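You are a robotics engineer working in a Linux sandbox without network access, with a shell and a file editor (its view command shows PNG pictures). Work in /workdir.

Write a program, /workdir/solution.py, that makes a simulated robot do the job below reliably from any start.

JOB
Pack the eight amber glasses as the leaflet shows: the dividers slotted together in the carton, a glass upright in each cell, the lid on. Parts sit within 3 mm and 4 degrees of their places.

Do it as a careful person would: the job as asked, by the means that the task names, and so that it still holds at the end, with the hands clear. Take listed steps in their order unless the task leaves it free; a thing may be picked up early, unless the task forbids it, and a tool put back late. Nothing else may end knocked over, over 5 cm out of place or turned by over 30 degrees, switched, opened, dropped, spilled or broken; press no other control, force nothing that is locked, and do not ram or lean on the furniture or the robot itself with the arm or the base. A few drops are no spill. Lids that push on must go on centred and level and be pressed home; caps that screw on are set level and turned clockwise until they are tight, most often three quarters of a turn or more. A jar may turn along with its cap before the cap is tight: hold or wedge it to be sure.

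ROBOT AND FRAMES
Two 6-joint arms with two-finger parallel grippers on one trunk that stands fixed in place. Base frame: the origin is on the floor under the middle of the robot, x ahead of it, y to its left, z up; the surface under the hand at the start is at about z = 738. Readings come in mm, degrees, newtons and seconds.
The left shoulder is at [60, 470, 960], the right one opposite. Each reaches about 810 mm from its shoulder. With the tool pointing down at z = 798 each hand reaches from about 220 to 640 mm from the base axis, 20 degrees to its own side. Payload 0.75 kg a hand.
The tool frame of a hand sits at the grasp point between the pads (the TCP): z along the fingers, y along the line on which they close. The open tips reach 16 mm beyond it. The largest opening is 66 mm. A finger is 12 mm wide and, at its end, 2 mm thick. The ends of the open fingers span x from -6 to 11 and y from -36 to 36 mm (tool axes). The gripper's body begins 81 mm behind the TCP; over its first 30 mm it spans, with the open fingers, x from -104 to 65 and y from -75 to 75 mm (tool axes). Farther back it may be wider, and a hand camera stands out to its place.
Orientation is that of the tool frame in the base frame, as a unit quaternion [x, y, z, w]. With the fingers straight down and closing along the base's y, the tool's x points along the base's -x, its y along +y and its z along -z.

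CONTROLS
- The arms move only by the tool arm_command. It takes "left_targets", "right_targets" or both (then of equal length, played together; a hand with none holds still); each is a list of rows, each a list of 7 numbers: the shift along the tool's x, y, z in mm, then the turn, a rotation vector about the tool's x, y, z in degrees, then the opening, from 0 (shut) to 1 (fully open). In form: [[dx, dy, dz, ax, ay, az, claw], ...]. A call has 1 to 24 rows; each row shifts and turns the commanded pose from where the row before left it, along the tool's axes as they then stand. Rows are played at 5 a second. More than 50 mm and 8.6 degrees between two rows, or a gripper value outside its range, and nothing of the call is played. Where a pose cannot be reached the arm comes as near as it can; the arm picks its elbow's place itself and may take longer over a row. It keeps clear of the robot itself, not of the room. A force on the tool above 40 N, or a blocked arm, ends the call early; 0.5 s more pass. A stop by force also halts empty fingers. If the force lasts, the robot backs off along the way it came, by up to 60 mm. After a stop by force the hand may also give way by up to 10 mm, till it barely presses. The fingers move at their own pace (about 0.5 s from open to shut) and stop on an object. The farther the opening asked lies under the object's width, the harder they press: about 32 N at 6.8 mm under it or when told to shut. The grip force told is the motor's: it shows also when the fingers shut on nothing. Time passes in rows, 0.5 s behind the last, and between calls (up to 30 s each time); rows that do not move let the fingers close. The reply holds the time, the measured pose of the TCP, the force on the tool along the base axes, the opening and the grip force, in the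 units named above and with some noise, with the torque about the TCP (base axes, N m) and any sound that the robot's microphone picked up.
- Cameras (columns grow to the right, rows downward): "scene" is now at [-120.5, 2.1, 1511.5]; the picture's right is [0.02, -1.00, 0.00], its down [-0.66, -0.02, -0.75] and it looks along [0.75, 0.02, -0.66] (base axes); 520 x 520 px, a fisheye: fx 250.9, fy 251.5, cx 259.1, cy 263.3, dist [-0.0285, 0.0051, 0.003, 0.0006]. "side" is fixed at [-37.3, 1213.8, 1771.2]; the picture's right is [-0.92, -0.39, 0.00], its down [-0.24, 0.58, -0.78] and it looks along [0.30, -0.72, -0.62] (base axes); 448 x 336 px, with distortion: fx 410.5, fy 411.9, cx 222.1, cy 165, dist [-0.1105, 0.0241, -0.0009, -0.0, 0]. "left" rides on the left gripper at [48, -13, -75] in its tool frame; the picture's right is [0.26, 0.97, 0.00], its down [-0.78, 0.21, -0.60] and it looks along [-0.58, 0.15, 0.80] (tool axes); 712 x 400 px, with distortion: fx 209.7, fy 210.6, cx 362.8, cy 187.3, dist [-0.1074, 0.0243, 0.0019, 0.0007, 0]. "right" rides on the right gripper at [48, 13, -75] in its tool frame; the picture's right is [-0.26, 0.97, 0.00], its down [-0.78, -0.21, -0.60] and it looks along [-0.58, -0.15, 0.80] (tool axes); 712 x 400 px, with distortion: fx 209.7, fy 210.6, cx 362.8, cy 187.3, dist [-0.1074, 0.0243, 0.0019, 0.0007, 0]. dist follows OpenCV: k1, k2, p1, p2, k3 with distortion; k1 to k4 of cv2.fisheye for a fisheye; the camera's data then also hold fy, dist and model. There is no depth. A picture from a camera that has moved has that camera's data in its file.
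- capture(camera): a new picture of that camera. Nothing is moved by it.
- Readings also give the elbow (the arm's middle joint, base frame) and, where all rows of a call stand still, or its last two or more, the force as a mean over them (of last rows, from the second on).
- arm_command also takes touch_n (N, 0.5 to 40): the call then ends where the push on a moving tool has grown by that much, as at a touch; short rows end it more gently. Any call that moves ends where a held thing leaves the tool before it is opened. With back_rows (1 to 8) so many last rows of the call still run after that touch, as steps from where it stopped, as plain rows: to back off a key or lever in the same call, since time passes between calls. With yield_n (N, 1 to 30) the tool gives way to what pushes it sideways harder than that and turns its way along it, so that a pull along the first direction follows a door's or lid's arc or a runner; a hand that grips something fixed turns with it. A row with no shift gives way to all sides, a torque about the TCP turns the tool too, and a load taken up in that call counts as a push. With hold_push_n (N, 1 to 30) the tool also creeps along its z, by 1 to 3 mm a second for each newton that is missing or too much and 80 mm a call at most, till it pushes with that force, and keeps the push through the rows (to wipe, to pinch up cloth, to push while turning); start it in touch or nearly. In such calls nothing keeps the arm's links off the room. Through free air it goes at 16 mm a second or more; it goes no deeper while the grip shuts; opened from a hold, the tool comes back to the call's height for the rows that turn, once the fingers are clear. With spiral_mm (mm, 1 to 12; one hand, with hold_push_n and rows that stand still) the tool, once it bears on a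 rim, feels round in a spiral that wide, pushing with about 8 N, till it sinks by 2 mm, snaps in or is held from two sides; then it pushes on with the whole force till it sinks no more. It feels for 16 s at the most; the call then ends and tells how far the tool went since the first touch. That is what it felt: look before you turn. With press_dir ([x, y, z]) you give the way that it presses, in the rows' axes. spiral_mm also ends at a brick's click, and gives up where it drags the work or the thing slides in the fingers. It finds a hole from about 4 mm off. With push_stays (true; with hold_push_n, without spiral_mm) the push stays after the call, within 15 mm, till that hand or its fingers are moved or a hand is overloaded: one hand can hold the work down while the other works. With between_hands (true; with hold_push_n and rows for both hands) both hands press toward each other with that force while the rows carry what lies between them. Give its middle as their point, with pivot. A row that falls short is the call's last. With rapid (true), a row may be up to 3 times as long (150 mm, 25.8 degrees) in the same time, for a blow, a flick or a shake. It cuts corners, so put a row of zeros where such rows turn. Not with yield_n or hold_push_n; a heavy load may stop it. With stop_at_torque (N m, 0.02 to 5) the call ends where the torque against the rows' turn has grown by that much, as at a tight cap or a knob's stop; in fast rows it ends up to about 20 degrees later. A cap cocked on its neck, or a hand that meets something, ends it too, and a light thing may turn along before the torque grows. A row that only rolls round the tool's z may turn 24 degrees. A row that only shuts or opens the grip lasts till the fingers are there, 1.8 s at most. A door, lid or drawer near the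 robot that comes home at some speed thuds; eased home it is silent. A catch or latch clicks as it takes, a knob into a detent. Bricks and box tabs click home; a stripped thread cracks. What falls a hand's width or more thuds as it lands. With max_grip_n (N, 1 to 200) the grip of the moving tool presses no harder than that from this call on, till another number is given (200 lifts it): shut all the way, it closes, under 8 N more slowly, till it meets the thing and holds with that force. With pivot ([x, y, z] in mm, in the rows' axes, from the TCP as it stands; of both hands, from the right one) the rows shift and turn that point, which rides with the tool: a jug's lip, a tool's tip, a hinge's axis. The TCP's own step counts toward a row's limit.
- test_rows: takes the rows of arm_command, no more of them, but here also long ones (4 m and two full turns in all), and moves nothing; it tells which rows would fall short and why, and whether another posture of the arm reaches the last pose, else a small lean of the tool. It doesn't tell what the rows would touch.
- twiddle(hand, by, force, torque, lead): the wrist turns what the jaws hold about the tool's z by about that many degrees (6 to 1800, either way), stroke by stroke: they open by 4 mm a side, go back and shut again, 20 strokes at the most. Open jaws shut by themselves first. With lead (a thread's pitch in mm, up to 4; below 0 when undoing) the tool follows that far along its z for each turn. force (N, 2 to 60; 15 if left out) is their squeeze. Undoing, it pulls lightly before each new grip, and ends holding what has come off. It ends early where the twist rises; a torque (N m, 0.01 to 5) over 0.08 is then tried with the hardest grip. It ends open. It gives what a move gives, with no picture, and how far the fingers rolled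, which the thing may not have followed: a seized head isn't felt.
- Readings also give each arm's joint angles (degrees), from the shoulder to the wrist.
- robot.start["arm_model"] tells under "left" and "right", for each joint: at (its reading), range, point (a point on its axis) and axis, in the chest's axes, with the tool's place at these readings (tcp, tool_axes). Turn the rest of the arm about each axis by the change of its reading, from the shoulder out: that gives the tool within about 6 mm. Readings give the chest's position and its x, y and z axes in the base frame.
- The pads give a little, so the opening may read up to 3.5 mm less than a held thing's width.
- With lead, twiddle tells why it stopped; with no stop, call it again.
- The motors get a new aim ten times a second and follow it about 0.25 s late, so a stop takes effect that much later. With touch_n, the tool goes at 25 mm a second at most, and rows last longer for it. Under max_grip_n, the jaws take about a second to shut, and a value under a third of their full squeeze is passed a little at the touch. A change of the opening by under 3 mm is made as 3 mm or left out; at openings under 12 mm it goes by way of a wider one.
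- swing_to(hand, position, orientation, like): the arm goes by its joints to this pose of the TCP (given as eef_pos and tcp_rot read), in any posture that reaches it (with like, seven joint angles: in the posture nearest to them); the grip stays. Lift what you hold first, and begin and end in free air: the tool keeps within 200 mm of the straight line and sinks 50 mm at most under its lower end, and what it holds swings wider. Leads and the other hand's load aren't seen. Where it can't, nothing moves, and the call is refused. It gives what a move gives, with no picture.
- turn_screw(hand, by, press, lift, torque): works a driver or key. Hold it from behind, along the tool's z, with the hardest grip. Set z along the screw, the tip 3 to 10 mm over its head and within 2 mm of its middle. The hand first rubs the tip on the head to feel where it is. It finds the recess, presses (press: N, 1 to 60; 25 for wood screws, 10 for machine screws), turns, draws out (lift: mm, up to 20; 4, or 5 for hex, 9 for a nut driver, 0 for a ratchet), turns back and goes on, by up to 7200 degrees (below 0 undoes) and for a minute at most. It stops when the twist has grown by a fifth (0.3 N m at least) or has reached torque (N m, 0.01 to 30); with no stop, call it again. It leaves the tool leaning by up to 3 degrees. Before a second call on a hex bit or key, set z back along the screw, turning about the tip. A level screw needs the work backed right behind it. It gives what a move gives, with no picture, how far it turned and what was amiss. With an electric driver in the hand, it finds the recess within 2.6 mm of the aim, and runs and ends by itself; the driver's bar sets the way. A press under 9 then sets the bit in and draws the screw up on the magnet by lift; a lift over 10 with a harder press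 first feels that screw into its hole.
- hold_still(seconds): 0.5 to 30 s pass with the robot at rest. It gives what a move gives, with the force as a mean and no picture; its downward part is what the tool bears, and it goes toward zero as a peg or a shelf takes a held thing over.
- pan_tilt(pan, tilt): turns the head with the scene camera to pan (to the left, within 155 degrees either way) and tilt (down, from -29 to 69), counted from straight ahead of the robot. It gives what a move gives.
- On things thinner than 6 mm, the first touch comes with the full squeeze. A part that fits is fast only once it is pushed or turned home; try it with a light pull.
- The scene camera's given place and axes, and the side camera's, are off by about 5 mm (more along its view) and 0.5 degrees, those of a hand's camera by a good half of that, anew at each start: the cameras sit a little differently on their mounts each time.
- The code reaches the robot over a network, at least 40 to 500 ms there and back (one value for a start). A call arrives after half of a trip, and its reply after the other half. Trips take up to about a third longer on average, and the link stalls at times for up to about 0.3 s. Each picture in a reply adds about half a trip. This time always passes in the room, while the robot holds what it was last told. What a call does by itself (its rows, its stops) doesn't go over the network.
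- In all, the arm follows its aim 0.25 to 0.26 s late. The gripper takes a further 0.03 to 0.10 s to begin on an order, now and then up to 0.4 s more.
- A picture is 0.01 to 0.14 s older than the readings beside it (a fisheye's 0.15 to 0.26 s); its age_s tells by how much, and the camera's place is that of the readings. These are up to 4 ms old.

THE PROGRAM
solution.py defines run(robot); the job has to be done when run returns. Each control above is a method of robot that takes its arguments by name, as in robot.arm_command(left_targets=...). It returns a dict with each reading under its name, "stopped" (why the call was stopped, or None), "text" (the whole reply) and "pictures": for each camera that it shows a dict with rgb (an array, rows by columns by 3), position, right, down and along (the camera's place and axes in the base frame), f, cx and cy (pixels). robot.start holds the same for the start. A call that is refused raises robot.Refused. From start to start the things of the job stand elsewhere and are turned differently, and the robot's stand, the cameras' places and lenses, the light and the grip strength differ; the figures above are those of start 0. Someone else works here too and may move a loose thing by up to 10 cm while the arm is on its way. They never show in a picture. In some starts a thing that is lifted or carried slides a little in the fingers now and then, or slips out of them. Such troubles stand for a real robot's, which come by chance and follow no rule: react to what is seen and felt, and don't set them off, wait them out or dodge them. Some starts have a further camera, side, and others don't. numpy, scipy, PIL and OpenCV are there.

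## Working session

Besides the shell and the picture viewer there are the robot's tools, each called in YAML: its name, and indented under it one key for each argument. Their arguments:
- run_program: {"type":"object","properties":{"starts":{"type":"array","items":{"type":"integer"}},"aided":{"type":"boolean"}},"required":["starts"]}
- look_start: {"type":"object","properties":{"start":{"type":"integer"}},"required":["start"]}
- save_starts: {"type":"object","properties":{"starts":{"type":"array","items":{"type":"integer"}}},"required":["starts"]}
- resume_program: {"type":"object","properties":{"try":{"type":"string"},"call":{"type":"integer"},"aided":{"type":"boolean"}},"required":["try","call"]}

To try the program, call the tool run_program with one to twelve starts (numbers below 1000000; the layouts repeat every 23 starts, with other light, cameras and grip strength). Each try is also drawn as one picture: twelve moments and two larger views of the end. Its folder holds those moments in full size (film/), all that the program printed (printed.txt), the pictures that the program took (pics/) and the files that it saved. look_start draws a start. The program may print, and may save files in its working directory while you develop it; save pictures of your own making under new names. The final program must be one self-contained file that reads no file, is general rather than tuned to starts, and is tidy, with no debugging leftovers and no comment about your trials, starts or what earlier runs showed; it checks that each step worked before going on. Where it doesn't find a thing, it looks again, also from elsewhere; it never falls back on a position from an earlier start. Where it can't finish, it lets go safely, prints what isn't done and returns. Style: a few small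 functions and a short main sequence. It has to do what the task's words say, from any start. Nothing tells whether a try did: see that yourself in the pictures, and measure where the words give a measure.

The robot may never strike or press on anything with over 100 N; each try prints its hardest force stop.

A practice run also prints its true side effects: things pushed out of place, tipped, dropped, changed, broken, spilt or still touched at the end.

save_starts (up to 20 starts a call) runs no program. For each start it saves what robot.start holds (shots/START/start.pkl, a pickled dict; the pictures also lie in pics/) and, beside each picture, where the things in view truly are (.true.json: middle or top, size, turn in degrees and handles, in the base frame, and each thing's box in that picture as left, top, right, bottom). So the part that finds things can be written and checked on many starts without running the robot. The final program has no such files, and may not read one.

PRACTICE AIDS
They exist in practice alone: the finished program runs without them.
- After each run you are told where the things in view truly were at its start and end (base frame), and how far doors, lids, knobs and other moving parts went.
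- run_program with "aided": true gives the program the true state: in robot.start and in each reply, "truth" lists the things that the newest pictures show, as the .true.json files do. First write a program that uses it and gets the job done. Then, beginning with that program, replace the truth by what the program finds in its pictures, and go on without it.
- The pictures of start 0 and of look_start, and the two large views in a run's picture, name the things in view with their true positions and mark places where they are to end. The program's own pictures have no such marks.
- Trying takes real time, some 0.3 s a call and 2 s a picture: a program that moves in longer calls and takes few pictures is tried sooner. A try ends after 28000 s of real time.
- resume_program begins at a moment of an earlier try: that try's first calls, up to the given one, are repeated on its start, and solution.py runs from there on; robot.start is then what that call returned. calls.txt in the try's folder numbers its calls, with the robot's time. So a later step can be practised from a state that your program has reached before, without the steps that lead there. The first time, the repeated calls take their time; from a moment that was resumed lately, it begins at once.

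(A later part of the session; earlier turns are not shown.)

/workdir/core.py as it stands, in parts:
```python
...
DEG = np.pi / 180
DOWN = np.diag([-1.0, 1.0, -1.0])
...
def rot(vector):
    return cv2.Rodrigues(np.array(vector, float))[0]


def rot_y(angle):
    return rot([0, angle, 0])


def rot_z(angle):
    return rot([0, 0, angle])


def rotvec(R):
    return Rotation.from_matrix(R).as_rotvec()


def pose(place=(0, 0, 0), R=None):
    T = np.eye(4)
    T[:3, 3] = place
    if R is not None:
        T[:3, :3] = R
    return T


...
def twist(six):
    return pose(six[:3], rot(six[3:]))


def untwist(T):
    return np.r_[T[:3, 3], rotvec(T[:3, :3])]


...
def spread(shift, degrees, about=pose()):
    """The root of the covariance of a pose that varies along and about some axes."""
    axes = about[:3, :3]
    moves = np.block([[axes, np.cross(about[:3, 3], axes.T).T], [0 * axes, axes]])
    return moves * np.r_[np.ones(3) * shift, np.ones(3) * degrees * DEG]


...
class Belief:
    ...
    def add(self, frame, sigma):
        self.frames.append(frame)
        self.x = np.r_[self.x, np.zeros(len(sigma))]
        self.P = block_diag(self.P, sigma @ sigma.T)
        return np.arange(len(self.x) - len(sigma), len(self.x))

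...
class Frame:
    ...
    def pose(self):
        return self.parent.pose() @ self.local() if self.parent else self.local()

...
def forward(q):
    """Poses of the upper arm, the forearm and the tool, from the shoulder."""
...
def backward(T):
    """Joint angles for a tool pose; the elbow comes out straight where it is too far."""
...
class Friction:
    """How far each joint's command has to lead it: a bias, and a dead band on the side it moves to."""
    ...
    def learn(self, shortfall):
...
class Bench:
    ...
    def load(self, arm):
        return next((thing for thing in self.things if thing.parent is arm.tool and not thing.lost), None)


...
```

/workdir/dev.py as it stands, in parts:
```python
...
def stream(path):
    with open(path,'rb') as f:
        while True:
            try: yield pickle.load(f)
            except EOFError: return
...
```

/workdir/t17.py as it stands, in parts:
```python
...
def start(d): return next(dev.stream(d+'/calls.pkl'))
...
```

```bash
cd /workdir && export OPENBLAS_NUM_THREADS=1 && python3 -c "import matplotlib; print(matplotlib.__version__)"; cat > t22.py <<'EOF'
"""Collects commanded and read joint angles of all calls: /tmp/M.pkl"""
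import sys,glob,dev,pickle
from core import *
M={}
for d in sorted(glob.glob(f'runs/{sys.argv[1]}*')):
    it=dev.stream(d+'/calls.pkl');st=next(it);cmd={}
    sh={s:np.add(st["chest position"], st["arm_model"][s]["point"][1]) for s in('left','right')}
    for n,(k,kw,r) in enumerate(it,1):
        if isinstance(r,str): continue
        if k=='swing_to': cmd[kw['hand']]=pose(kw['position'],Rotation.from_quat(kw['orientation']).as_matrix())
        if k!='arm_command': continue
        s='left' if 'left_targets' in kw else 'right'
        if r['stopped']: cmd.pop(s,0)
        if s not in cmd: continue
        Q=[]
        for row in kw[s+'_targets']:
            cmd[s]=cmd[s]@twist(np.r_[row[:3],np.array(row[3:6])*DEG]);Q.append(backward(pose(-sh[s])@cmd[s]))
        T=pose(r[s+'_eef_pos'],Rotation.from_quat(r[s+'_tcp_rot']).as_matrix());g=1 if s=='right' else -1
        M.setdefault((d[-3:],s),[]).append(dict(n=n,Q=np.array(Q)/DEG,q=backward(pose(-sh[s])@T)/DEG,j=np.delete(r[s+'_joint angles'],2)*[g,1,1,g,1,g],C=cmd[s],T=T,F=np.array(r[s+'_ft_force']),Tq=np.array(r[s+'_wrist_torque']),w=r[s+'_width'],sh=sh[s],t=r['t']))
pickle.dump(M,open('/tmp/M.pkl','wb'))
EOF
python3 t22.py 016; python3 - <<'EOF'
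import pickle,numpy as np
np.set_printoptions(precision=2,suppress=True,linewidth=200)
M=pickle.load(open('/tmp/M.pkl','rb'))['114','right']
for a,b in zip(M,M[1:]):
    if 106<=b['n']<=170: print(b['n'],len(b['Q']),'dc',b['Q'][-1]-a['Q'][-1],'dq',b['q']-a['q'],'e',b['Q'][-1]-b['q'])
EOF
```

```text
106 2 dc [0. 0. 0. 0. 0. 0.] dq [ 0.05 -0.    0.01 -0.17  0.02  0.16] e [ 0.19 -0.38 -0.8  -0.15  0.3  -0.13]
107 5 dc [ 0.05 -4.13 -0.62  0.18  3.24 -0.19] dq [ 0.11 -2.34 -0.84 -0.09  3.4   0.09] e [ 0.13 -2.18 -0.58  0.13  0.14 -0.41]
108 22 dc [ 31.31 -11.88  -1.    11.03  16.97 -62.12] dq [ 31.42 -13.61  -0.94  10.88  16.9  -62.23] e [ 0.02 -0.45 -0.65  0.27  0.21 -0.29]
112 10 dc [ -0.21   6.36   7.01   1.61 -12.74  -2.58] dq [ -0.15   6.09   6.33   1.89 -12.29  -2.93] e [-0.05 -0.17  0.04 -0.01 -0.24  0.06]
113 2 dc [-0.37  0.23 -0.91 -0.39 -0.05  0.55] dq [-0.28  0.43 -0.47 -0.43  0.02  0.61] e [-0.14 -0.37 -0.4   0.03 -0.31 -0.  ]
114 2 dc [ 0.37 -1.71  1.02  0.37 -0.01 -0.37] dq [ 0.06 -0.25  0.62  0.17 -0.13 -0.38] e [ 0.17 -1.83  0.    0.23 -0.19  0.01]
115 2 dc [ 0.09  1.62 -0.89  0.03  0.53  0.2 ] dq [ 0.01  0.03 -0.08  0.12  0.16  0.11] e [ 0.26 -0.25 -0.81  0.14  0.19  0.1 ]
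116 2 dc [ 0.08  0.04 -0.15 -0.2  -0.    0.04] dq [ 0.03 -0.04  0.09  0.16 -0.15 -0.23] e [ 0.31 -0.16 -1.05 -0.21  0.34  0.36]
117 2 dc [ 0.04  0.07 -0.19 -0.1   0.09  0.09] dq [ 0.06  0.1  -0.33 -0.17  0.22  0.17] e [ 0.29 -0.19 -0.91 -0.14  0.21  0.28]
120 5 dc [-0.09  1.42  1.61  0.6  -2.71 -0.78] dq [-0.02  1.26  0.47  0.47 -2.05 -0.69] e [ 0.22 -0.04  0.23 -0.01 -0.45  0.19]
123 4 dc [ 1.42  0.08 -4.87 -4.    6.61  4.01] dq [ 1.43  0.44 -4.36 -3.78  6.4   4.02] e [ 0.21 -0.4  -0.28 -0.22 -0.24  0.19]
124 2 dc [-0.36 -1.85  1.51 -0.03 -1.14 -0.23] dq [-0.12 -0.5   1.4  -0.11 -1.35 -0.11] e [-0.03 -1.75 -0.17 -0.14 -0.04  0.06]
125 2 dc [ 0.3   1.74 -1.19  0.02  0.94 -0.02] dq [-0.01  0.06 -0.3   0.01  0.59 -0.16] e [ 0.29 -0.08 -1.05 -0.13  0.31  0.21]
126 2 dc [ 0.03  0.15 -0.28  0.25  0.11  0.24] dq [ 0.03  0.09 -0.31  0.13  0.1  -0.03] e [ 0.28 -0.02 -1.02 -0.01  0.33  0.48]
129 5 dc [-0.08  1.54  1.45  0.23 -2.51 -0.46] dq [-0.    1.77  0.52  0.2  -2.06 -0.03] e [ 0.21 -0.24 -0.09  0.02 -0.13  0.04]
132 7 dc [ 0.03  3.1   0.9   0.15 -3.86 -0.41] dq [ 0.02  3.02  0.75  0.13 -3.77 -0.21] e [ 0.21 -0.17  0.06  0.03 -0.22 -0.16]
135 8 dc [ 0.06  2.22  0.38  0.18 -2.64 -0.3 ] dq [ 0.04  1.74  0.45  0.24 -2.64 -0.37] e [ 0.23  0.32 -0.01 -0.03 -0.22 -0.1 ]
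136 2 dc [0. 0. 0. 0. 0. 0.] dq [-0.02  0.48  0.02  0.04 -0.03 -0.3 ] e [ 0.25 -0.16 -0.03 -0.07 -0.19  0.2 ]
137 5 dc [ 0.03 -4.77 -1.66 -0.46  4.42  0.79] dq [ 0.19 -2.75 -1.47 -0.47  4.44  0.57] e [ 0.09 -2.18 -0.22 -0.05 -0.2   0.42]
138 4 dc [-0.   -6.2  -4.03 -0.6  10.25  1.13] dq [-0.03 -6.31 -3.99 -0.55 10.28  1.26] e [ 0.12 -2.07 -0.26 -0.1  -0.24  0.29]
143 6 dc [ -6.48 -11.41  11.27   8.47  -4.6   -9.7 ] dq [ -6.42 -11.64  10.58   8.1   -4.21  -9.01] e [ 0.06 -1.84  0.42  0.26 -0.62 -0.4 ]
145 8 dc [  3.81  15.43   1.09   2.39 -15.56  -1.57] dq [  3.77  14.01   1.05   2.39 -15.42  -1.79] e [ 0.1  -0.42  0.46  0.26 -0.76 -0.18]
147 5 dc [-0.53  3.39  0.64  1.53 -3.9  -1.9 ] dq [-0.4   3.22  1.    1.89 -4.32 -2.03] e [-0.04 -0.25  0.11 -0.1  -0.34 -0.04]
148 2 dc [0. 0. 0. 0. 0. 0.] dq [ 0.04 -0.01  0.1  -0.12 -0.23  0.1 ] e [-0.08 -0.24  0.01  0.02 -0.12 -0.14]
149 5 dc [-0.01 -4.43 -1.11 -1.28  3.37  1.65] dq [-0.17 -2.87 -0.35 -0.83  3.15  0.97] e [ 0.09 -1.81 -0.75 -0.42  0.1   0.54]
150 7 dc [ 0.5  -8.46 -8.15 -4.11 18.27  6.08] dq [ 0.29 -9.73 -8.06 -4.33 18.02  6.37] e [ 0.29 -0.54 -0.84 -0.2   0.35  0.26]
154 9 dc [  0.42   6.69   5.53   0.92 -10.98  -2.24] dq [  0.34   6.41   4.87   0.82 -10.82  -2.17] e [ 0.37 -0.25 -0.17 -0.1   0.19  0.19]
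155 2 dc [ 0.09  0.24 -0.01 -0.28  0.56  0.28] dq [ 0.13  0.49  0.01 -0.14  0.87  0.08] e [ 0.33 -0.51 -0.19 -0.24 -0.12  0.38]
156 2 dc [-0.28 -1.74 -0.76  0.01 -0.73  0.06] dq [-0.05 -0.48 -0.04 -0.01 -0.99  0.08] e [ 0.1  -1.77 -0.91 -0.22  0.13  0.37]
157 2 dc [ 0.02  1.73 -0.01  0.01  0.45 -0.02] dq [-0.02  0.01 -0.03 -0.02  0.14  0.  ] e [ 0.14 -0.05 -0.88 -0.2   0.44  0.35]
158 2 dc [ 0.02  0.18  0.01  0.22  0.14 -0.2 ] dq [-0.02  0.31 -0.05  0.26  0.22 -0.09] e [ 0.19 -0.18 -0.82 -0.23  0.37  0.24]
161 4 dc [-0.09  1.32  1.61  0.63 -2.44 -1.21] dq [ 0.02  1.52  0.47  0.09 -1.39 -0.6 ] e [ 0.07 -0.38  0.31  0.3  -0.68 -0.37]
164 7 dc [ 0.11  3.43  0.55  0.38 -3.47 -0.93] dq [ 0.04  3.29  0.82  0.69 -4.05 -0.98] e [ 0.14 -0.25  0.05 -0.01 -0.1  -0.32]
167 8 dc [-0.01  2.22  0.53  0.62 -2.7  -0.95] dq [-0.24  1.69  0.54  0.75 -2.32 -1.56] e [ 0.37  0.29  0.05 -0.14 -0.48  0.28]
168 2 dc [0. 0. 0. 0. 0. 0.] dq [ 0.09  0.56  0.13  0.01 -0.23  0.1 ] e [ 0.28 -0.27 -0.08 -0.15 -0.25  0.19]
169 5 dc [-0.12 -4.92 -1.47 -1.25  4.72  1.66] dq [ 0.05 -3.12 -1.26 -1.25  4.71  1.62] e [ 0.12 -2.06 -0.28 -0.15 -0.24  0.23]
170 3 dc [-0.01 -6.67 -3.76 -1.8  10.26  2.88] dq [ 0.04 -6.97 -3.13 -2.03  9.64  3.09] e [ 0.07 -1.77 -0.91  0.08  0.38  0.01]Traceback (most recent call last):
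  File "<string>", line 1, in <module>
    import matplotlib; print(matplotlib.__version__)
    ^^^^^^^^^^^^^^^^^
ModuleNotFoundError: No module named 'matplotlib'
```

```bash
cd /workdir && export OPENBLAS_NUM_THREADS=1 && cat > t23.py <<'EOF'
"""Fits a play model to the calls; prints Cartesian residuals."""
import pickle
from core import *
from scipy.optimize import least_squares
np.set_printoptions(precision=2,suppress=True,linewidth=200)
M=pickle.load(open('/tmp/M.pkl','rb'))
def jac(q):
    T=forward(q*DEG)[2];o=[]
    for i in range(6):
        U=forward((q+np.eye(6)[i]*.01)*DEG)[2];o.append(np.r_[U[:3,3]-T[:3,3],rotvec(U[:3,:3]@T[:3,:3].T)/DEG]*100)
    R=rot_z(-q[0]*DEG);return block_diag(R,R)@np.array(o).T
def prep(L):
    for c in L:
        t=forward(c['j']*DEG)[2];turn=rot(rotvec(c['T'][:3,:3]@t[:3,:3].T)/2);c['r']=backward(pose(c['T'][:3,3]-c['sh'],turn@t[:3,:3]))/DEG;c['J']=jac(c['r'])
        q=c['r']*DEG;u,f,h=np.sin([q[1]+.2,q[1]+q[2],q[1]+q[2]+q[4]*np.cos(q[3])]);c['g']=np.array([0,u+.6*f+.15*h-.7,f+.25*h-.9,0,h,0])
    return L
def pred(p,a,b):
    q=a['r'];bias=p[:6]+p[12:18]*b['g'];d=p[6:12]+p[18:24]*b['g']
    for c in b['Q']: q=np.clip(q,c-bias-d,c-bias+d)
    return q
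if __name__=='__main__':
  ALL=[]
  for k in M:
    if k[1]=='left': continue
    L=prep(M[k]);P=[(a,b) for a,b in zip(L,L[1:]) if abs(b['Q'][-1]-a['Q'][-1]).max()>0]
    f=lambda p:np.array([b['J']@(b['r']-pred(p,a,b)) for a,b in P])
    p0=np.r_[0,-1,-.3,0,0,0,.1,.8,.4,.1,.2,.1,np.zeros(12)]
    r=least_squares(lambda p:np.r_[(f(p)/[.4,.4,.4,.25,.25,.25]).ravel(),p[12:]*2],p0,loss='cauchy',max_nfev=12);E=f(r.x)
    print(k[0],'b',r.x[:6],'d',r.x[6:12],'g',r.x[[13,14,16,19,20]],'mad',1.48*np.median(abs(E),0))
    ALL+=[(e,a,b,k) for e,(a,b) in zip(E,P)]
  pickle.dump(ALL,open('/tmp/ALL.pkl','wb'))
EOF
time python3 t23.py
```

```text
105 b [ 0.03 -0.98 -0.22 -0.05  0.01  0.14] d [0.17 0.57 0.43 0.09 0.24 0.09] g [-0.66 -0.66 -0.12  0.49  0.03] mad [1.05 0.82 1.17 0.11 0.23 0.17]
106 b [-0.01 -0.82 -0.34  0.02  0.04 -0.02] d [0.11 0.52 0.38 0.15 0.17 0.16] g [-0.84 -0.26 -0.24  0.56  0.23] mad [0.69 0.54 0.49 0.15 0.18 0.16]
107 b [-0.09 -0.79 -0.49 -0.11  0.15 -0.01] d [0.15 0.5  0.35 0.12 0.18 0.15] g [-0.79 -0.87 -0.02  0.57  0.07] mad [0.74 0.57 1.2  0.12 0.17 0.16]
108 b [ 0.05 -0.82 -0.13 -0.   -0.29  0.1 ] d [0.16 0.5  0.49 0.09 0.25 0.11] g [-0.82 -0.3   0.43  0.55 -0.37] mad [0.82 0.62 0.83 0.14 0.21 0.13]
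109 b [ 0.04 -0.88 -0.32  0.05  0.05 -0.01] d [0.17 0.59 0.47 0.14 0.19 0.13] g [-0.87 -0.13 -0.04  0.53  0.75] mad [0.66 0.75 0.9  0.16 0.16 0.12]
110 b [-0.16 -0.49 -0.59  0.28 -0.2  -0.19] d [ 0.17  0.51  0.38  0.14 -0.2   0.13] g [-1.02 -0.16 -0.17  0.63  0.  ] mad [0.72 0.76 0.92 0.21 0.16 0.17]
111 b [ 0.03 -0.74 -0.39  0.05  0.04  0.01] d [0.18 0.51 0.46 0.06 0.19 0.07] g [-0.82 -0.46  0.2   0.58 -0.01] mad [0.79 0.6  0.77 0.12 0.15 0.15]
112 b [-0.06 -1.07 -0.29 -0.13  0.16  0.11] d [0.18 0.54 0.44 0.17 0.22 0.16] g [-0.55 -0.63 -0.29  0.59 -0.24] mad [1.11 0.82 1.07 0.13 0.19 0.16]
113 b [ 0.02 -0.75 -0.37 -0.16 -0.06  0.09] d [0.16 0.48 0.47 0.15 0.16 0.13] g [-0.91 -0.53  0.12  0.65 -0.43] mad [0.57 0.77 0.91 0.18 0.17 0.14]
114 b [ 0.1  -0.36 -0.21 -0.02 -0.15  0.13] d [0.14 0.83 0.37 0.14 0.2  0.16] g [-1.59 -0.92  0.03 -0.02 -0.25] mad [0.66 0.73 0.94 0.12 0.18 0.13]
115 b [-0.27 -1.08 -1.22 -0.28  0.68  0.13] d [0.16 0.48 0.44 0.24 0.23 0.16] g [-1.04 -1.56  0.38  0.74  0.51] mad [0.74 1.31 1.14 0.2  0.25 0.2 ]
116 b [-0.01 -0.9  -0.15  0.04 -0.19 -0.  ] d [0.15 0.54 0.46 0.2  0.16 0.16] g [-0.88 -0.51  0.08  0.51 -0.05] mad [1.01 0.82 0.88 0.22 0.27 0.21]
real	0m19.403s
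user	0m19.185s
sys	0m0.072s
```

```bash
cd /workdir && export OPENBLAS_NUM_THREADS=1 && cat > /tmp/a.py <<'EOF'
from t23 import *
A=pickle.load(open('/tmp/ALL.pkl','rb'))
for e,a,b,k in A:
    if k[0]=='111' and 195<=b['n']<=290: print(b['n'],f"{len(b['Q']):2}",'w',round(b['w']),'mv',(b['J']@(b['r']-a['r']))[:3].round(1),'res',e.round(1)[:3],e[3:].round(2),'jres',np.linalg.solve(b['J'],e)[[0,1,2,4]],np.sign(b['r']-a['r'])[:3].astype(int))
EOF
PYTHONPATH=. python3 /tmp/a.py | sed -E 's/ +/ /g; s/\[ /[/g; s/ \]/]/g; s/([^0-9])0\./\1./g'
```

```text
Traceback (most recent call last):
  File "/tmp/a.py", line 1, in <module>
    from t23 import *
  File "/workdir/t23.py", line 3, in <module>
    from core import *
  File "/workdir/core.py", line 10, in <module>
    import cv2
ModuleNotFoundError: No module named 'cv2'
```

```bash
cd /workdir && export OPENBLAS_NUM_THREADS=1 && echo "sed -E 's/ +/ /g; s/\[ /[/g; s/ \]/]/g; s/([^0-9])0\.([0-9])/\1.\2/g'" > sq && chmod +x sq && python3 - < /tmp/a.py | ./sq
```

```text
197 5 w 3 mv [1.6 -.1 -15.7] res [1.1 .2 .3] [.15 -.06 .12] jres [-.06 .08 -.21 .02] [-1 1 1]
200 7 w 3 mv [-1.7 -.2 -28.3] res [.9 -.8 -.5] [-.03 -.17 -.03] jres [-.11 .12 -.07 -.23] [1 1 1]
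203 8 w 3 mv [-.6 .7 -18.5] res [.4 .3 .4] [.1 .01 -.04] jres [0. -0. -.12 .12] [1 1 1]
205 5 w 22 mv [-1.3 1.1 29.9] res [-.4 .3 .2] [.14 .11 -.19] jres [-.01 -.03 -.02 .17] [-1 -1 -1]
206 3 w 66 mv [-7.6 2.2 70.2] res [-1. 1.2 .6] [.02 -.06 -.13] jres [.17 -.25 .24 -.01] [1 -1 -1]
210 14 w 66 mv [-220.5 -168.5 124.1] res [.8 -1.2 -.6] [.23 -.17 -.17] jres [-.53 .04 .08 -.28] [-1 -1 1]
220 22 w 66 mv [-19.3 -4.7 -117.2] res [.6 0. -.4] [-.38 -.24 .21] jres [.38 .08 -.13 -.39] [-1 -1 1]
287 22 w 66 mv [32.8 -117.6 200.] res [-.6 .4 -.1] [.1 -.07 .07] jres [.02 -.16 .13 -.04] [1 1 -1]
```

```bash
cd /workdir && export OPENBLAS_NUM_THREADS=1 && cat > t24.py <<'EOF'
"""Online friction filters, replayed on the calls."""
from t23 import *
from scipy.optimize import minimize
S=[]
for k in M:
    L=prep(M[k]);way=np.zeros(6);s=[]
    for a,b in zip(L,L[1:]):
        Q=np.vstack([a['Q'][-1:],b['Q']])
        if abs(Q[-1]-Q[0]).max()==0: continue
        e=b['Q'][-1]-b['r'];D=np.diff(Q,axis=0);big=len(Q)>3
        mid=np.array([0,-.85-.8*b['g'][1],-.33,0,0,0])
        for i in range(6):
            for d in D[:,i]:
                if abs(d)>(.03 if big else [.2,.7,.5,.2,.25,.25][i]): way[i]=np.sign(d)
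        for i in(1,2): 
            if abs(e[i]-mid[i])>.35: way[i]=np.sign(e[i]-mid[i])
        mv=b['J']@(b['r']-a['r']);press=len(Q)>3 and -3.1<mv[2]/(len(Q)-2)<0
        s.append((e,way.copy(),b['g'],b['J'],np.linalg.inv(b['J']),abs(b['r']-a['r']).max(),norm(mv[:3]),press,mv[2]))
    S.append(s)
def run(f):
    return np.array([r for s in S for r in f(s)])
def old(s):
    F=Friction()
    for e,way,g,J,Ji,st,mv,press,dz in s:
        F.way=way;F.P[:,0,0]+=.02*DEG*st*DEG;r=e*DEG-F.terms[:,0]-F.terms[:,1]*way
        if not press: yield np.r_[(J@r/DEG)[:3],mv,dz];F.learn(r)
def new(p):
  p=np.exp(p)
  def f(s):
    x=np.r_[0,-.85,-.33,0,0,0,.16,.52,.42,.14,.2,.14,-.8,.55,-.4];P=np.diag(np.r_[[.3]*6,np.array([.04,.1,.08,.04,.05,.05])*p[0],np.array([.15,.12,.3])*p[1]]**2)
    for e,way,g,J,Ji,st,mv,press,dz in s:
        H=np.c_[np.eye(6),np.diag(way),np.zeros((6,3))];H[1,12:14]=g[1],g[1]*way[1];H[2,14]=g[2]
        O=Ji[:,3:]@Ji[:,3:].T
        P[:6,:6]+=np.eye(6)*(p[2]**2+p[3]**2*st)+O*p[4]**2*min(1,st/p[8]);r=e-H@x
        if press: continue
        yield np.r_[(J@r)[:3],mv,dz]
        Sg=H@P@H.T+np.eye(6)*p[5]**2+O*p[6]**2+Ji[:,:3]@Ji[:,:3].T*p[7]**2;Si=np.linalg.inv(Sg);K=P@H.T@Si;x=x+K@r;P=P-K@H@P
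  return f
def show(R):
    for nm,m in(('tiny',R[:,3]<4),('down',(R[:,3]>=4)&(R[:,3]<62)&(R[:,4]<0)),('far',R[:,3]>62)):
        print(nm,m.sum(),'50%',np.percentile(abs(R[m,:3]),50,axis=0),'90%',np.percentile(abs(R[m,:3]),90,axis=0),'98%',np.percentile(abs(R[m,:3]),98,axis=0))
show(run(old));p0=np.log([1,1,.02,.02,.15,.04,.1,.2,3]);show(run(new(p0)))
def cost(p): R=run(new(p));return np.minimum(norm(R[:,:3]*[1,1,.5],axis=1),3)[R[:,3]<62].mean()
r=minimize(cost,p0,method='Powell',options=dict(maxfev=250,xtol=.1));print(np.exp(r.x).round(3).tolist());show(run(new(r.x)))
EOF
time python3 t24.py
```

```text
tiny 1403 50% [0.54 0.45 0.86] 90% [1.72 1.2  2.65] 98% [3.37 1.99 4.77]
down 755 50% [0.71 0.62 1.16] 90% [2.06 1.98 3.74] 98% [4.17 3.06 6.32]
far 1047 50% [1.09 1.1  1.87] 90% [3.03 3.32 6.46] 98% [ 4.82  5.37 12.77]
tiny 1403 50% [0.53 0.5  0.79] 90% [1.59 1.32 2.62] 98% [2.72 1.99 4.56]
down 755 50% [0.63 0.62 0.91] 90% [1.72 1.83 3.12] 98% [3.1  3.03 5.77]
far 1047 50% [0.83 1.01 0.95] 90% [2.41 3.12 3.03] 98% [3.92 4.88 5.67]
[0.759, 0.335, 0.023, 0.0, 0.118, 0.038, 0.585, 0.166, 3.276289657286324e+16]
tiny 1403 50% [0.53 0.54 0.74] 90% [1.6  1.36 2.61] 98% [2.7  2.02 4.39]
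down 755 50% [0.6  0.59 0.91] 90% [1.65 1.6  3.04] 98% [2.72 2.51 5.6 ]
far 1047 50% [0.7  0.8  0.87] 90% [1.96 2.45 2.62] 98% [3.32 3.96 5.51]
real	0m46.289s
user	0m46.020s
sys	0m0.085s
```

```bash
cd /workdir && cat > x1.py <<'EOF'
from core import *
def run(robot):
    R=rot_z(.8)@rot_y(-10*DEG)@DOWN;C=pose([380,-110,960],R)
    robot.swing_to(hand='right',position=C[:3,3].tolist(),orientation=Rotation.from_matrix(R).as_quat().tolist(),like=list(robot.start['right_joint angles']))
    def go(d,n=1):
        nonlocal C
        s=np.array(d,float)@R/n;r=robot.arm_command(right_targets=[[*s,0,0,0,1]]*n+[[0,0,0,0,0,0,1]]);C=pose(d)@C
        T=pose(r['right_eef_pos'],Rotation.from_quat(r['right_tcp_rot']).as_matrix())
        return str(np.r_[(T[:3,3]-C[:3,3])@rot_z(.84),rotvec(T[:3,:3]@R.T)[:2]@rot_z(.84)[:2,:2]/DEG].round(1))
    for st,n,k in((.3,1,14),(1,1,12),(2,1,10),(3,3,10),(5,1,8)):
        go([0,0,960-C[2,3]],4);go([0,0,-40],5);log(st,n,*[go([0,0,-st],n) for _ in range(k)])
EOF
echo x1 > which
```

```text
(no output)
```

run_program:
  starts: [114]
  aided: true

```text
start 114: the program ran to its end; ended at 102 s after 65 calls; force stops 0; side effects: none; picture: runs/017_start114/film.png
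truly, at the start (base frame, mm): glassware carton middle [544.0, -146.0, 760.0], turned 88.0 degrees; long divider middle [574.0, -449.0, 764.0], turned 1.0 degrees; short divider middle [573.0, -353.0, 764.0], turned 1.0 degrees; short divider middle [573.0, -385.0, 764.0], turned 1.0 degrees; short divider middle [574.0, -417.0, 764.0], turned 1.0 degrees; amber glass middle [570.0, 41.0, 770.0], turned 132.0 degrees; amber glass middle [352.0, 40.0, 770.0], turned 91.0 degrees; amber glass middle [699.0, 107.0, 770.0], turned -148.0 degrees; amber glass middle [487.0, 54.0, 770.0], turned -74.0 degrees; amber glass middle [610.0, 236.0, 770.0], turned -103.0 degrees; amber glass middle [474.0, 190.0, 770.0], turned 8.0 degrees; amber glass middle [315.0, -139.0, 770.0], turned -61.0 degrees; amber glass middle [680.0, -194.0, 770.0], turned 174.0 degrees; carton lid middle [566.0, -569.0, 775.0], turned -8.0 degrees; sign base middle [520.0, 725.0, 819.0], turned -91.0 degrees; letter o block middle [484.0, 486.0, 759.0], turned -93.0 degrees
truly, at the end (base frame, mm): glassware carton middle [544.0, -146.0, 760.0], turned 88.0 degrees; long divider middle [574.0, -449.0, 764.0], turned 1.0 degrees; short divider middle [573.0, -353.0, 764.0], turned 1.0 degrees; short divider middle [573.0, -385.0, 764.0], turned 1.0 degrees; short divider middle [574.0, -417.0, 764.0], turned 1.0 degrees; amber glass middle [570.0, 41.0, 770.0], turned 132.0 degrees; amber glass middle [352.0, 40.0, 770.0], turned 91.0 degrees; amber glass middle [699.0, 107.0, 770.0], turned -148.0 degrees; amber glass middle [487.0, 54.0, 770.0], turned -74.0 degrees; amber glass middle [610.0, 236.0, 770.0], turned -103.0 degrees; amber glass middle [474.0, 190.0, 770.0], turned 8.0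 degrees; amber glass middle [315.0, -139.0, 770.0], turned -61.0 degrees; amber glass middle [680.0, -194.0, 770.0], turned 174.0 degrees; carton lid middle [566.0, -569.0, 775.0], turned -8.0 degrees; sign base middle [520.0, 725.0, 819.0], turned -91.0 degrees; letter o block middle [484.0, 486.0, 759.0], turned -93.0 degrees
```

```bash
cd /workdir && cat runs/017*/log.txt
```

```text
[17|0] .3 1 [-2.3 1.2 -2.8 -.1 .7] [-1.8 1.4 -3.9 -.1 .6] [-1.7 1.4 -3.7 -.1 .6] [-2 .6 -3.7 -.1 .6] [-2 .6 -3.4 -.1 .6] [-1.6 .6 -3 0 .5] [-1.6 .4 -3.4 .1 .4] [-1.6 .4 -3.1 .1 .4] [-1.6 .4 -2.8 .1 .4] [-1.8 .3 -3.3 .1 .4] [-1.8 .3 -3 .1 .4] [-1.7 .5 -3.6 0 .5] [-2.5 .3 -4.3 0 .6] [-2.5 .3 -4 0 .6]
[31|0] 1 1 [-2.7 .2 -3.3 0 .5] [-3.3 .5 -3.7 0 .5] [-2.7 .5 -3.2 .1 .4] [-2.7 .3 -3.4 0 .5] [-3.2 .5 -3.5 0 .5] [-3.1 .6 -3 0 .5] [-2.4 .4 -2.8 0 .5] [-2.9 .5 -2.7 0 .5] [-3.2 .6 -3.7 0 .6] [-2.7 0 -3.3 0 .5] [-2.1 .1 -3.5 0 .5] [-3 0 -3.6 0 .5]
[43|0] 2 1 [-1.9 -.5 -3.4 .1 .4] [-1.5 0 -3.2 .1 .4] [-1.9 -.2 -4 0 .5] [-1.5 -.1 -3.5 .1 .4] [-2.5 0 -4 0 .5] [-2.7 -.3 -4 0 .5] [-2.4 -.2 -3.8 0 .5] [-2.9 -.2 -4 0 .5] [-2.5 -.1 -3.9 .1 .4] [-2.2 -.1 -3.4 .1 .4]
[55|0] 3 3 [-1.8 0 -4.5 0 .5] [-2.2 -.2 -4.2 0 .6] [-1.7 0 -4.2 0 .6] [-1.8 0 -4.3 0 .5] [-2 0 -3.9 0 .5] [-2.5 -.2 -3.6 0 .5] [-2.2 -.1 -4 .1 .4] [-2.5 .1 -3.4 .1 .4] [-2.5 .1 -4.8 0 .5] [-3 0 -4.7 0 .5]
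[65|0] 5 1 [-3.2 0 -5.2 .1 .4] [-4 -.1 -4.1 .1 .4] [-3.4 -.1 -4.2 0 .5] [-2.8 -.1 -3.8 .1 .4] [-2.8 -.1 -4.3 .1 .4] [-2.5 .1 -4.1 .1 .4] [-3.2 .3 -4.9 0 .5] [-2.9 -.1 -3.4 .1 .4]
```

```bash
cd /workdir && export OPENBLAS_NUM_THREADS=1 && echo core > which && sed -i '/^show(run(old))/,$d' t24.py && cat >> t24.py <<'EOF'
def simple(p):
  p=np.exp(p)
  def f(s):
    x=np.array([[0,-.85,-.33,0,0,0],[.16,.53,.42,.14,.2,.14]]).T;P=np.array([np.diag([.3,p[0]])**2]*6);w0=np.zeros(6)
    for e,way,g,J,Ji,st,mv,press,dz in s:
        h=np.c_[np.ones(6),way];h[1]*=1+g[1];P[:,0,0]+=p[1]**2+p[2]**2*st+p[3]**2*(way!=w0);w0=way;r=e-(h*x).sum(1)
        if press: continue
        yield np.r_[(J@r)[:3],mv,dz]
        Ph=np.einsum("nij,nj->ni",P,h);K=Ph/((Ph*h).sum(1)+.06**2)[:,None];x=x+K*r[:,None];P=P-K[:,:,None]*Ph[:,None,:]
  return f
p0=np.log([.04,.04,.03,.06]);show(run(simple(p0)))
def cost(p): R=run(simple(p));return np.minimum(norm(R[:,:3]*[1,1,.5],axis=1),3).mean()
r=minimize(cost,p0,method='Powell',options=dict(maxfev=150,xtol=.1));print(np.exp(r.x).round(3).tolist());show(run(simple(r.x)))
EOF
python3 t24.py
```

```text
tiny 1403 50% [0.55 0.48 0.82] 90% [1.85 1.27 2.89] 98% [3.39 1.99 4.8 ]
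down 755 50% [0.67 0.62 0.98] 90% [2.13 1.83 3.49] 98% [3.9  2.86 6.47]
far 1047 50% [0.94 1.09 1.06] 90% [2.61 3.26 3.78] 98% [4.62 5.11 7.69]
[0.011, 0.023, 0.0, 0.006]
tiny 1403 50% [0.62 0.53 0.84] 90% [1.89 1.29 2.85] 98% [3.06 1.98 4.64]
down 755 50% [0.66 0.62 0.93] 90% [1.98 1.71 3.36] 98% [3.27 2.64 5.84]
far 1047 50% [0.75 0.94 0.9 ] 90% [2.12 2.71 3.24] 98% [3.73 4.16 5.43]
```

```bash
cd /workdir && export OPENBLAS_NUM_THREADS=1 && sed -i '/^def simple/,$d' t24.py && cat >> t24.py <<'EOF'
def simple(p):
  p=np.exp(p)
  def f(s):
    x=np.array([[0]*6,[0,-.85,-.33,0,0,0],[.16,.53,.42,.14,.2,.14]]).T;P=np.array([np.diag([p[1],.2,p[0]])**2]*6);w0=np.zeros(6)
    for e,way,g,J,Ji,st,mv,press,dz in s:
        h=np.c_[np.ones((6,2)),way];h[1,1:]*=1+g[1];k=np.exp(-st/p[2]-p[3]*(way!=w0));x[:,0]*=k;P[:,0]*=k[:,None];P[:,:,0]*=k[:,None];P[:,0,0]+=p[1]**2*(1-k*k);P[:,1,1]+=p[4]**2;w0=way;r=e-(h*x).sum(1)
        if press: continue
        yield np.r_[(J@r)[:3],mv,dz]
        Ph=np.einsum("nij,nj->ni",P,h);K=Ph/((Ph*h).sum(1)+.06**2)[:,None];x=x+K*r[:,None];P=P-K[:,:,None]*Ph[:,None,:]
  return f
p0=np.log([.03,.1,8,.3,.01]);show(run(simple(p0)))
def cost(p): R=run(simple(p));return np.minimum(norm(R[:,:3]*[1,1,.5],axis=1),3).mean()
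r=minimize(cost,p0,method='Powell',options=dict(maxfev=150,xtol=.1));print(np.exp(r.x).round(3).tolist());show(run(simple(r.x)))
EOF
python3 t24.py; python3 - <<'EOF'
from t23 import *
for k in(('112','right'),('115','right'),('115','left')):
    L=M[k];E=np.array([untwist(inv(c['C'])@c['T'])*[1,1,1,57.3,57.3,57.3] for c in L])
    print(k,*[np.median(e,0)[[1,3,4,5]] for e in np.array_split(E,7)])
EOF
```

```text
tiny 1403 50% [0.56 0.48 0.8 ] 90% [1.86 1.19 2.83] 98% [3.14 1.92 4.73]
down 755 50% [0.63 0.6  0.89] 90% [2.   1.56 3.2 ] 98% [3.27 2.36 5.51]
far 1047 50% [0.71 0.86 0.88] 90% [2.01 2.47 2.7 ] 98% [3.8  3.71 5.29]
[0.103, 0.348, 6.541, 0.208, 0.026]
tiny 1403 50% [0.53 0.43 0.79] 90% [1.74 1.15 2.81] 98% [3.55 1.77 4.87]
down 755 50% [0.63 0.61 0.89] 90% [1.87 1.58 3.19] 98% [3.32 2.29 5.46]
far 1047 50% [0.74 0.84 0.86] 90% [1.99 2.46 2.69] 98% [3.69 3.57 4.99]
('112', 'right') [-1.69  0.51  0.76 -0.05] [ 1.05 -1.01  1.11  0.22] [ 0.61 -0.39  0.67  0.06] [-0.02  0.17  0.85 -0.03] [ 0.34  0.28  0.73 -0.01] [ 1.45  0.16  0.97 -0.18] [ 2.08  0.17  0.7  -0.28]
('115', 'right') [ 5.61 -0.27  1.28 -0.45] [ 6.02 -0.86  1.14 -0.56] [-5.14  1.39  1.4  -0.52] [-1.99  0.34  1.2  -0.55] [-5.77  1.22  1.62 -0.57] [ 0.43  0.01  1.2  -0.4 ] [ 5.47 -0.9   1.12 -0.41]
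('115', 'left') [ 0.68 -0.11  0.84 -0.07] [ 2.39 -0.58  0.93  0.17] [ 3.76 -0.37  1.56  0.18] [1.82 0.11 1.14 0.16] [ 1.93 -0.29  1.15  0.36] [ 2.55 -0.4   1.24  0.08] [ 0.36 -0.26  1.18  0.16]
```

```bash
cd /workdir && export OPENBLAS_NUM_THREADS=1 && sed -i '/^def simple/,$d' t24.py && sed -i "s/s.append((e,way.copy(),b\['g'\],/s.append((e,way.copy(),(b['g'],b['C'],b['sh']),/" t24.py && cat >> t24.py <<'EOF'
for s in S:
    for i,c in enumerate(s):
        g,C,sh=c[2];T=pose(-sh)@C;q=backward(T);h=pose([220,0,110])
        G=np.array([backward(h@twist(x*.01)@inv(h)@T)-q for x in spread(1,1)]).T*100/DEG
        s[i]=(*c[:2],(g,G),*c[3:])
X=[]
def full(p):
  p=np.exp(p)
  def f(s):
    x=np.r_[np.zeros(12),0,-.85,-.33,0,0,0,.16,.53,.42,.14,.2,.14];P=np.diag(np.r_[[p[5]]*3,[p[6]]*3,[p[1]]*6,np.array([.03,.15,.15,.03,.06,.03])*p[4],[p[0]]*6]**2);w0=np.zeros(6)
    for e,way,(g,G),J,Ji,st,mv,press,dz in s:
        L=np.ones(6);L[1]+=g[1];H=np.c_[G,np.eye(6),np.diag(L),np.diag(L*way)];k=np.ones(24);k[6:12]=np.exp(-st/p[2]-p[3]*(way!=w0)-.05);x*=k;P*=np.outer(k,k);P+=np.diag(p[1]**2*(1-k*k));w0=way;r=e-H@x
        if press: continue
        yield np.r_[(J@r)[:3],mv,dz]
        K=P@H.T@np.linalg.inv(H@P@H.T+np.eye(6)*.04**2+Ji[:,3:]@Ji[:,3:].T*p[7]**2);x=x+K@r;P=P-K@H@P
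    X.append(x)
  return f
p0=np.log([.04,.1,8,.3,1,2,.6,.1]);show(run(full(p0)))
for x in X[:24:2]: print(x[:6],x[12:18],x[18:])
def cost(p): R=run(full(p));return np.minimum(norm(R[:,:3]*[1,1,.5],axis=1),3).mean()
r=minimize(cost,p0,method='Powell',options=dict(maxfev=200,xtol=.1));print(np.exp(r.x).round(3).tolist());show(run(full(r.x)))
EOF
python3 t24.py | ./sq
```

```text
tiny 1403 50% [.51 .45 .77] 90% [1.63 1.16 2.64] 98% [2.93 1.78 4.62]
down 755 50% [.61 .62 .83] 90% [1.75 1.63 2.9] 98% [2.76 2.47 5.16]
far 1047 50% [.73 .85 .83] 90% [1.95 2.42 2.53] 98% [3.2 3.73 5.01]
[-1.07 -.57 1.17 .09 -.01 -.08] [-0. -.67 -.42 -.06 .01 .05] [.12 .54 .3 .05 .09 .05]
[.64 -.55 -.81 -.06 .17 .13] [-0. -.87 -.55 -0. .1 .08] [.09 .53 .36 .17 .15 .15]
[.55 -.43 1.55 -.1 -.06 .03] [-0. -.71 -.45 -.01 -.02 .07] [.09 .52 .31 .08 .15 .11]
[-.83 -.67 -1.53 .06 -.05 .03] [-0. -.77 -.5 0. .03 .06] [.12 .51 .4 .05 .17 .06]
[-.34 -.51 1.4 .02 .01 .09] [-0. -.68 -.52 .01 -0. .04] [.11 .56 .42 .09 .12 .11]
[1.29 -.95 .2 -.12 -.07 .01] [-0. -.82 -.29 .01 .05 .01] [.15 .57 .49 .14 .15 .09]
[-.24 -.29 .26 .02 .12 0.] [-0. -.71 -.52 -.04 .04 .05] [.13 .53 .44 .07 .16 .1]
[-.43 -1.24 1.51 -.08 .03 -.02] [-0. -.73 -.49 -.05 -.02 .09] [.08 .55 .41 .1 .17 .11]
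[-.28 -.24 -.11 .14 -.17 -.02] [-0. -.71 -.45 -.07 .05 .02] [.13 .54 .43 .08 .12 .08]
[-.63 .55 -1.37 -.07 -.02 .03] [0. -.88 -.33 .05 .01 .02] [.1 .55 .36 .11 .17 .15]
[-.15 .27 6.69 .05 -.54 -.39] [-0. -.69 -.32 .01 -.09 .03] [.09 .54 .31 .1 .05 .13]
[.15 -1.61 -.43 .28 -.16 .19] [-0. -.7 -.5 -.05 .03 .16] [.11 .53 .38 .11 .07 .11]
[.064, .107, 23.081, .488, .224, .648, .081, .346]
tiny 1403 50% [.51 .46 .76] 90% [1.57 1.18 2.59] 98% [2.76 1.81 4.34]
down 755 50% [.6 .58 .88] 90% [1.64 1.54 2.99] 98% [2.66 2.31 5.49]
far 1047 50% [.7 .79 .82] 90% [1.88 2.3 2.42] 98% [3.22 3.49 4.8]
```

```bash
cd /workdir && export OPENBLAS_NUM_THREADS=1 && python3 - <<'EOF' | ./sq
import dev,numpy as np,glob
for d in sorted(glob.glob('runs/016*')):
  n=0
  for i,c in enumerate(dev.stream(d+'/calls.pkl')):
    if i and c[0]!='capture' and not isinstance(c[2],str):
        r=c[2];odd=[l for l in r['text'].split('\n') if not l.startswith(('t:','left_','right_','chest','head','stops so','right joints','left joints'))]
        s='left' if 'left_targets' in c[1] else 'right'
        if odd and n<3: n+=1;print(d[-3:],i,s,r[s+'_eef_pos'],r[s+'_elbow'],r[s+'_joint angles'],r[s+'_width'],' '.join(odd)[:260])
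EOF
```

```text
106 528 right [242.8, -381.0, 1037.2] [-48.9, -543.2, 1236.2] [33.9, -36.6, .0, 127.4, -8.2, 79.9, 22.9] 65.9 the right upper arm leant on something, up to 27 N stopped in row 7 (right hand): the arm was blocked (upper arm on something outside); the commanded pose is now the measured one
106 529 right [243.4, -380.5, 1040.2] [-48.9, -543.2, 1236.2] [33.9, -36.6, .0, 126.8, -8.2, 80.3, 22.8] 65.9 the right upper arm leant on something, up to 11 N
106 530 left [282.2, 4.9, 949.6] [154.8, 273.0, 1172.8] [64.2, 34.5, .0, 60.1, .7, 86.2, 24.2] 40.7 the right upper arm leant on something, up to 11 N
108 472 right [279.8, -64.8, 836.3] [92.2, -268.0, 1187.0] [81.1, 30.7, .0, 109.3, -72.3, 54.3, 128.6] 41.8 right hand out of reach, approached as far as the arm can: row 12 (row 12: the arm would meet the robot's body; short by 5.0 mm and .0 degrees)
110 183 right [682.2, -72.7, 849.8] [305.1, -310.8, 1051.9] [32.9, 61.3, .0, 43.9, -3.5, 23.1, 7.8] 7.5 stopped in row 5 (right hand): the held thing left the tool; the commanded pose is now the measured one
110 184 right [680.7, -73.6, 848.0] [305.1, -310.8, 1051.9] [32.9, 61.2, .0, 44.0, -3.4, 23.8, 7.7] .0 stopped in row 1 (right hand): the held thing left the tool; the commanded pose is now the measured one
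115 29 left [329.8, 21.1, 852.0] [186.1, 268.1, 1152.1] [58.1, 39.8, .0, 69.8, 2.5, 69.4, .3] .0 stopped in row 5 (left hand): the held thing left the tool; the commanded pose is now the measured one
```

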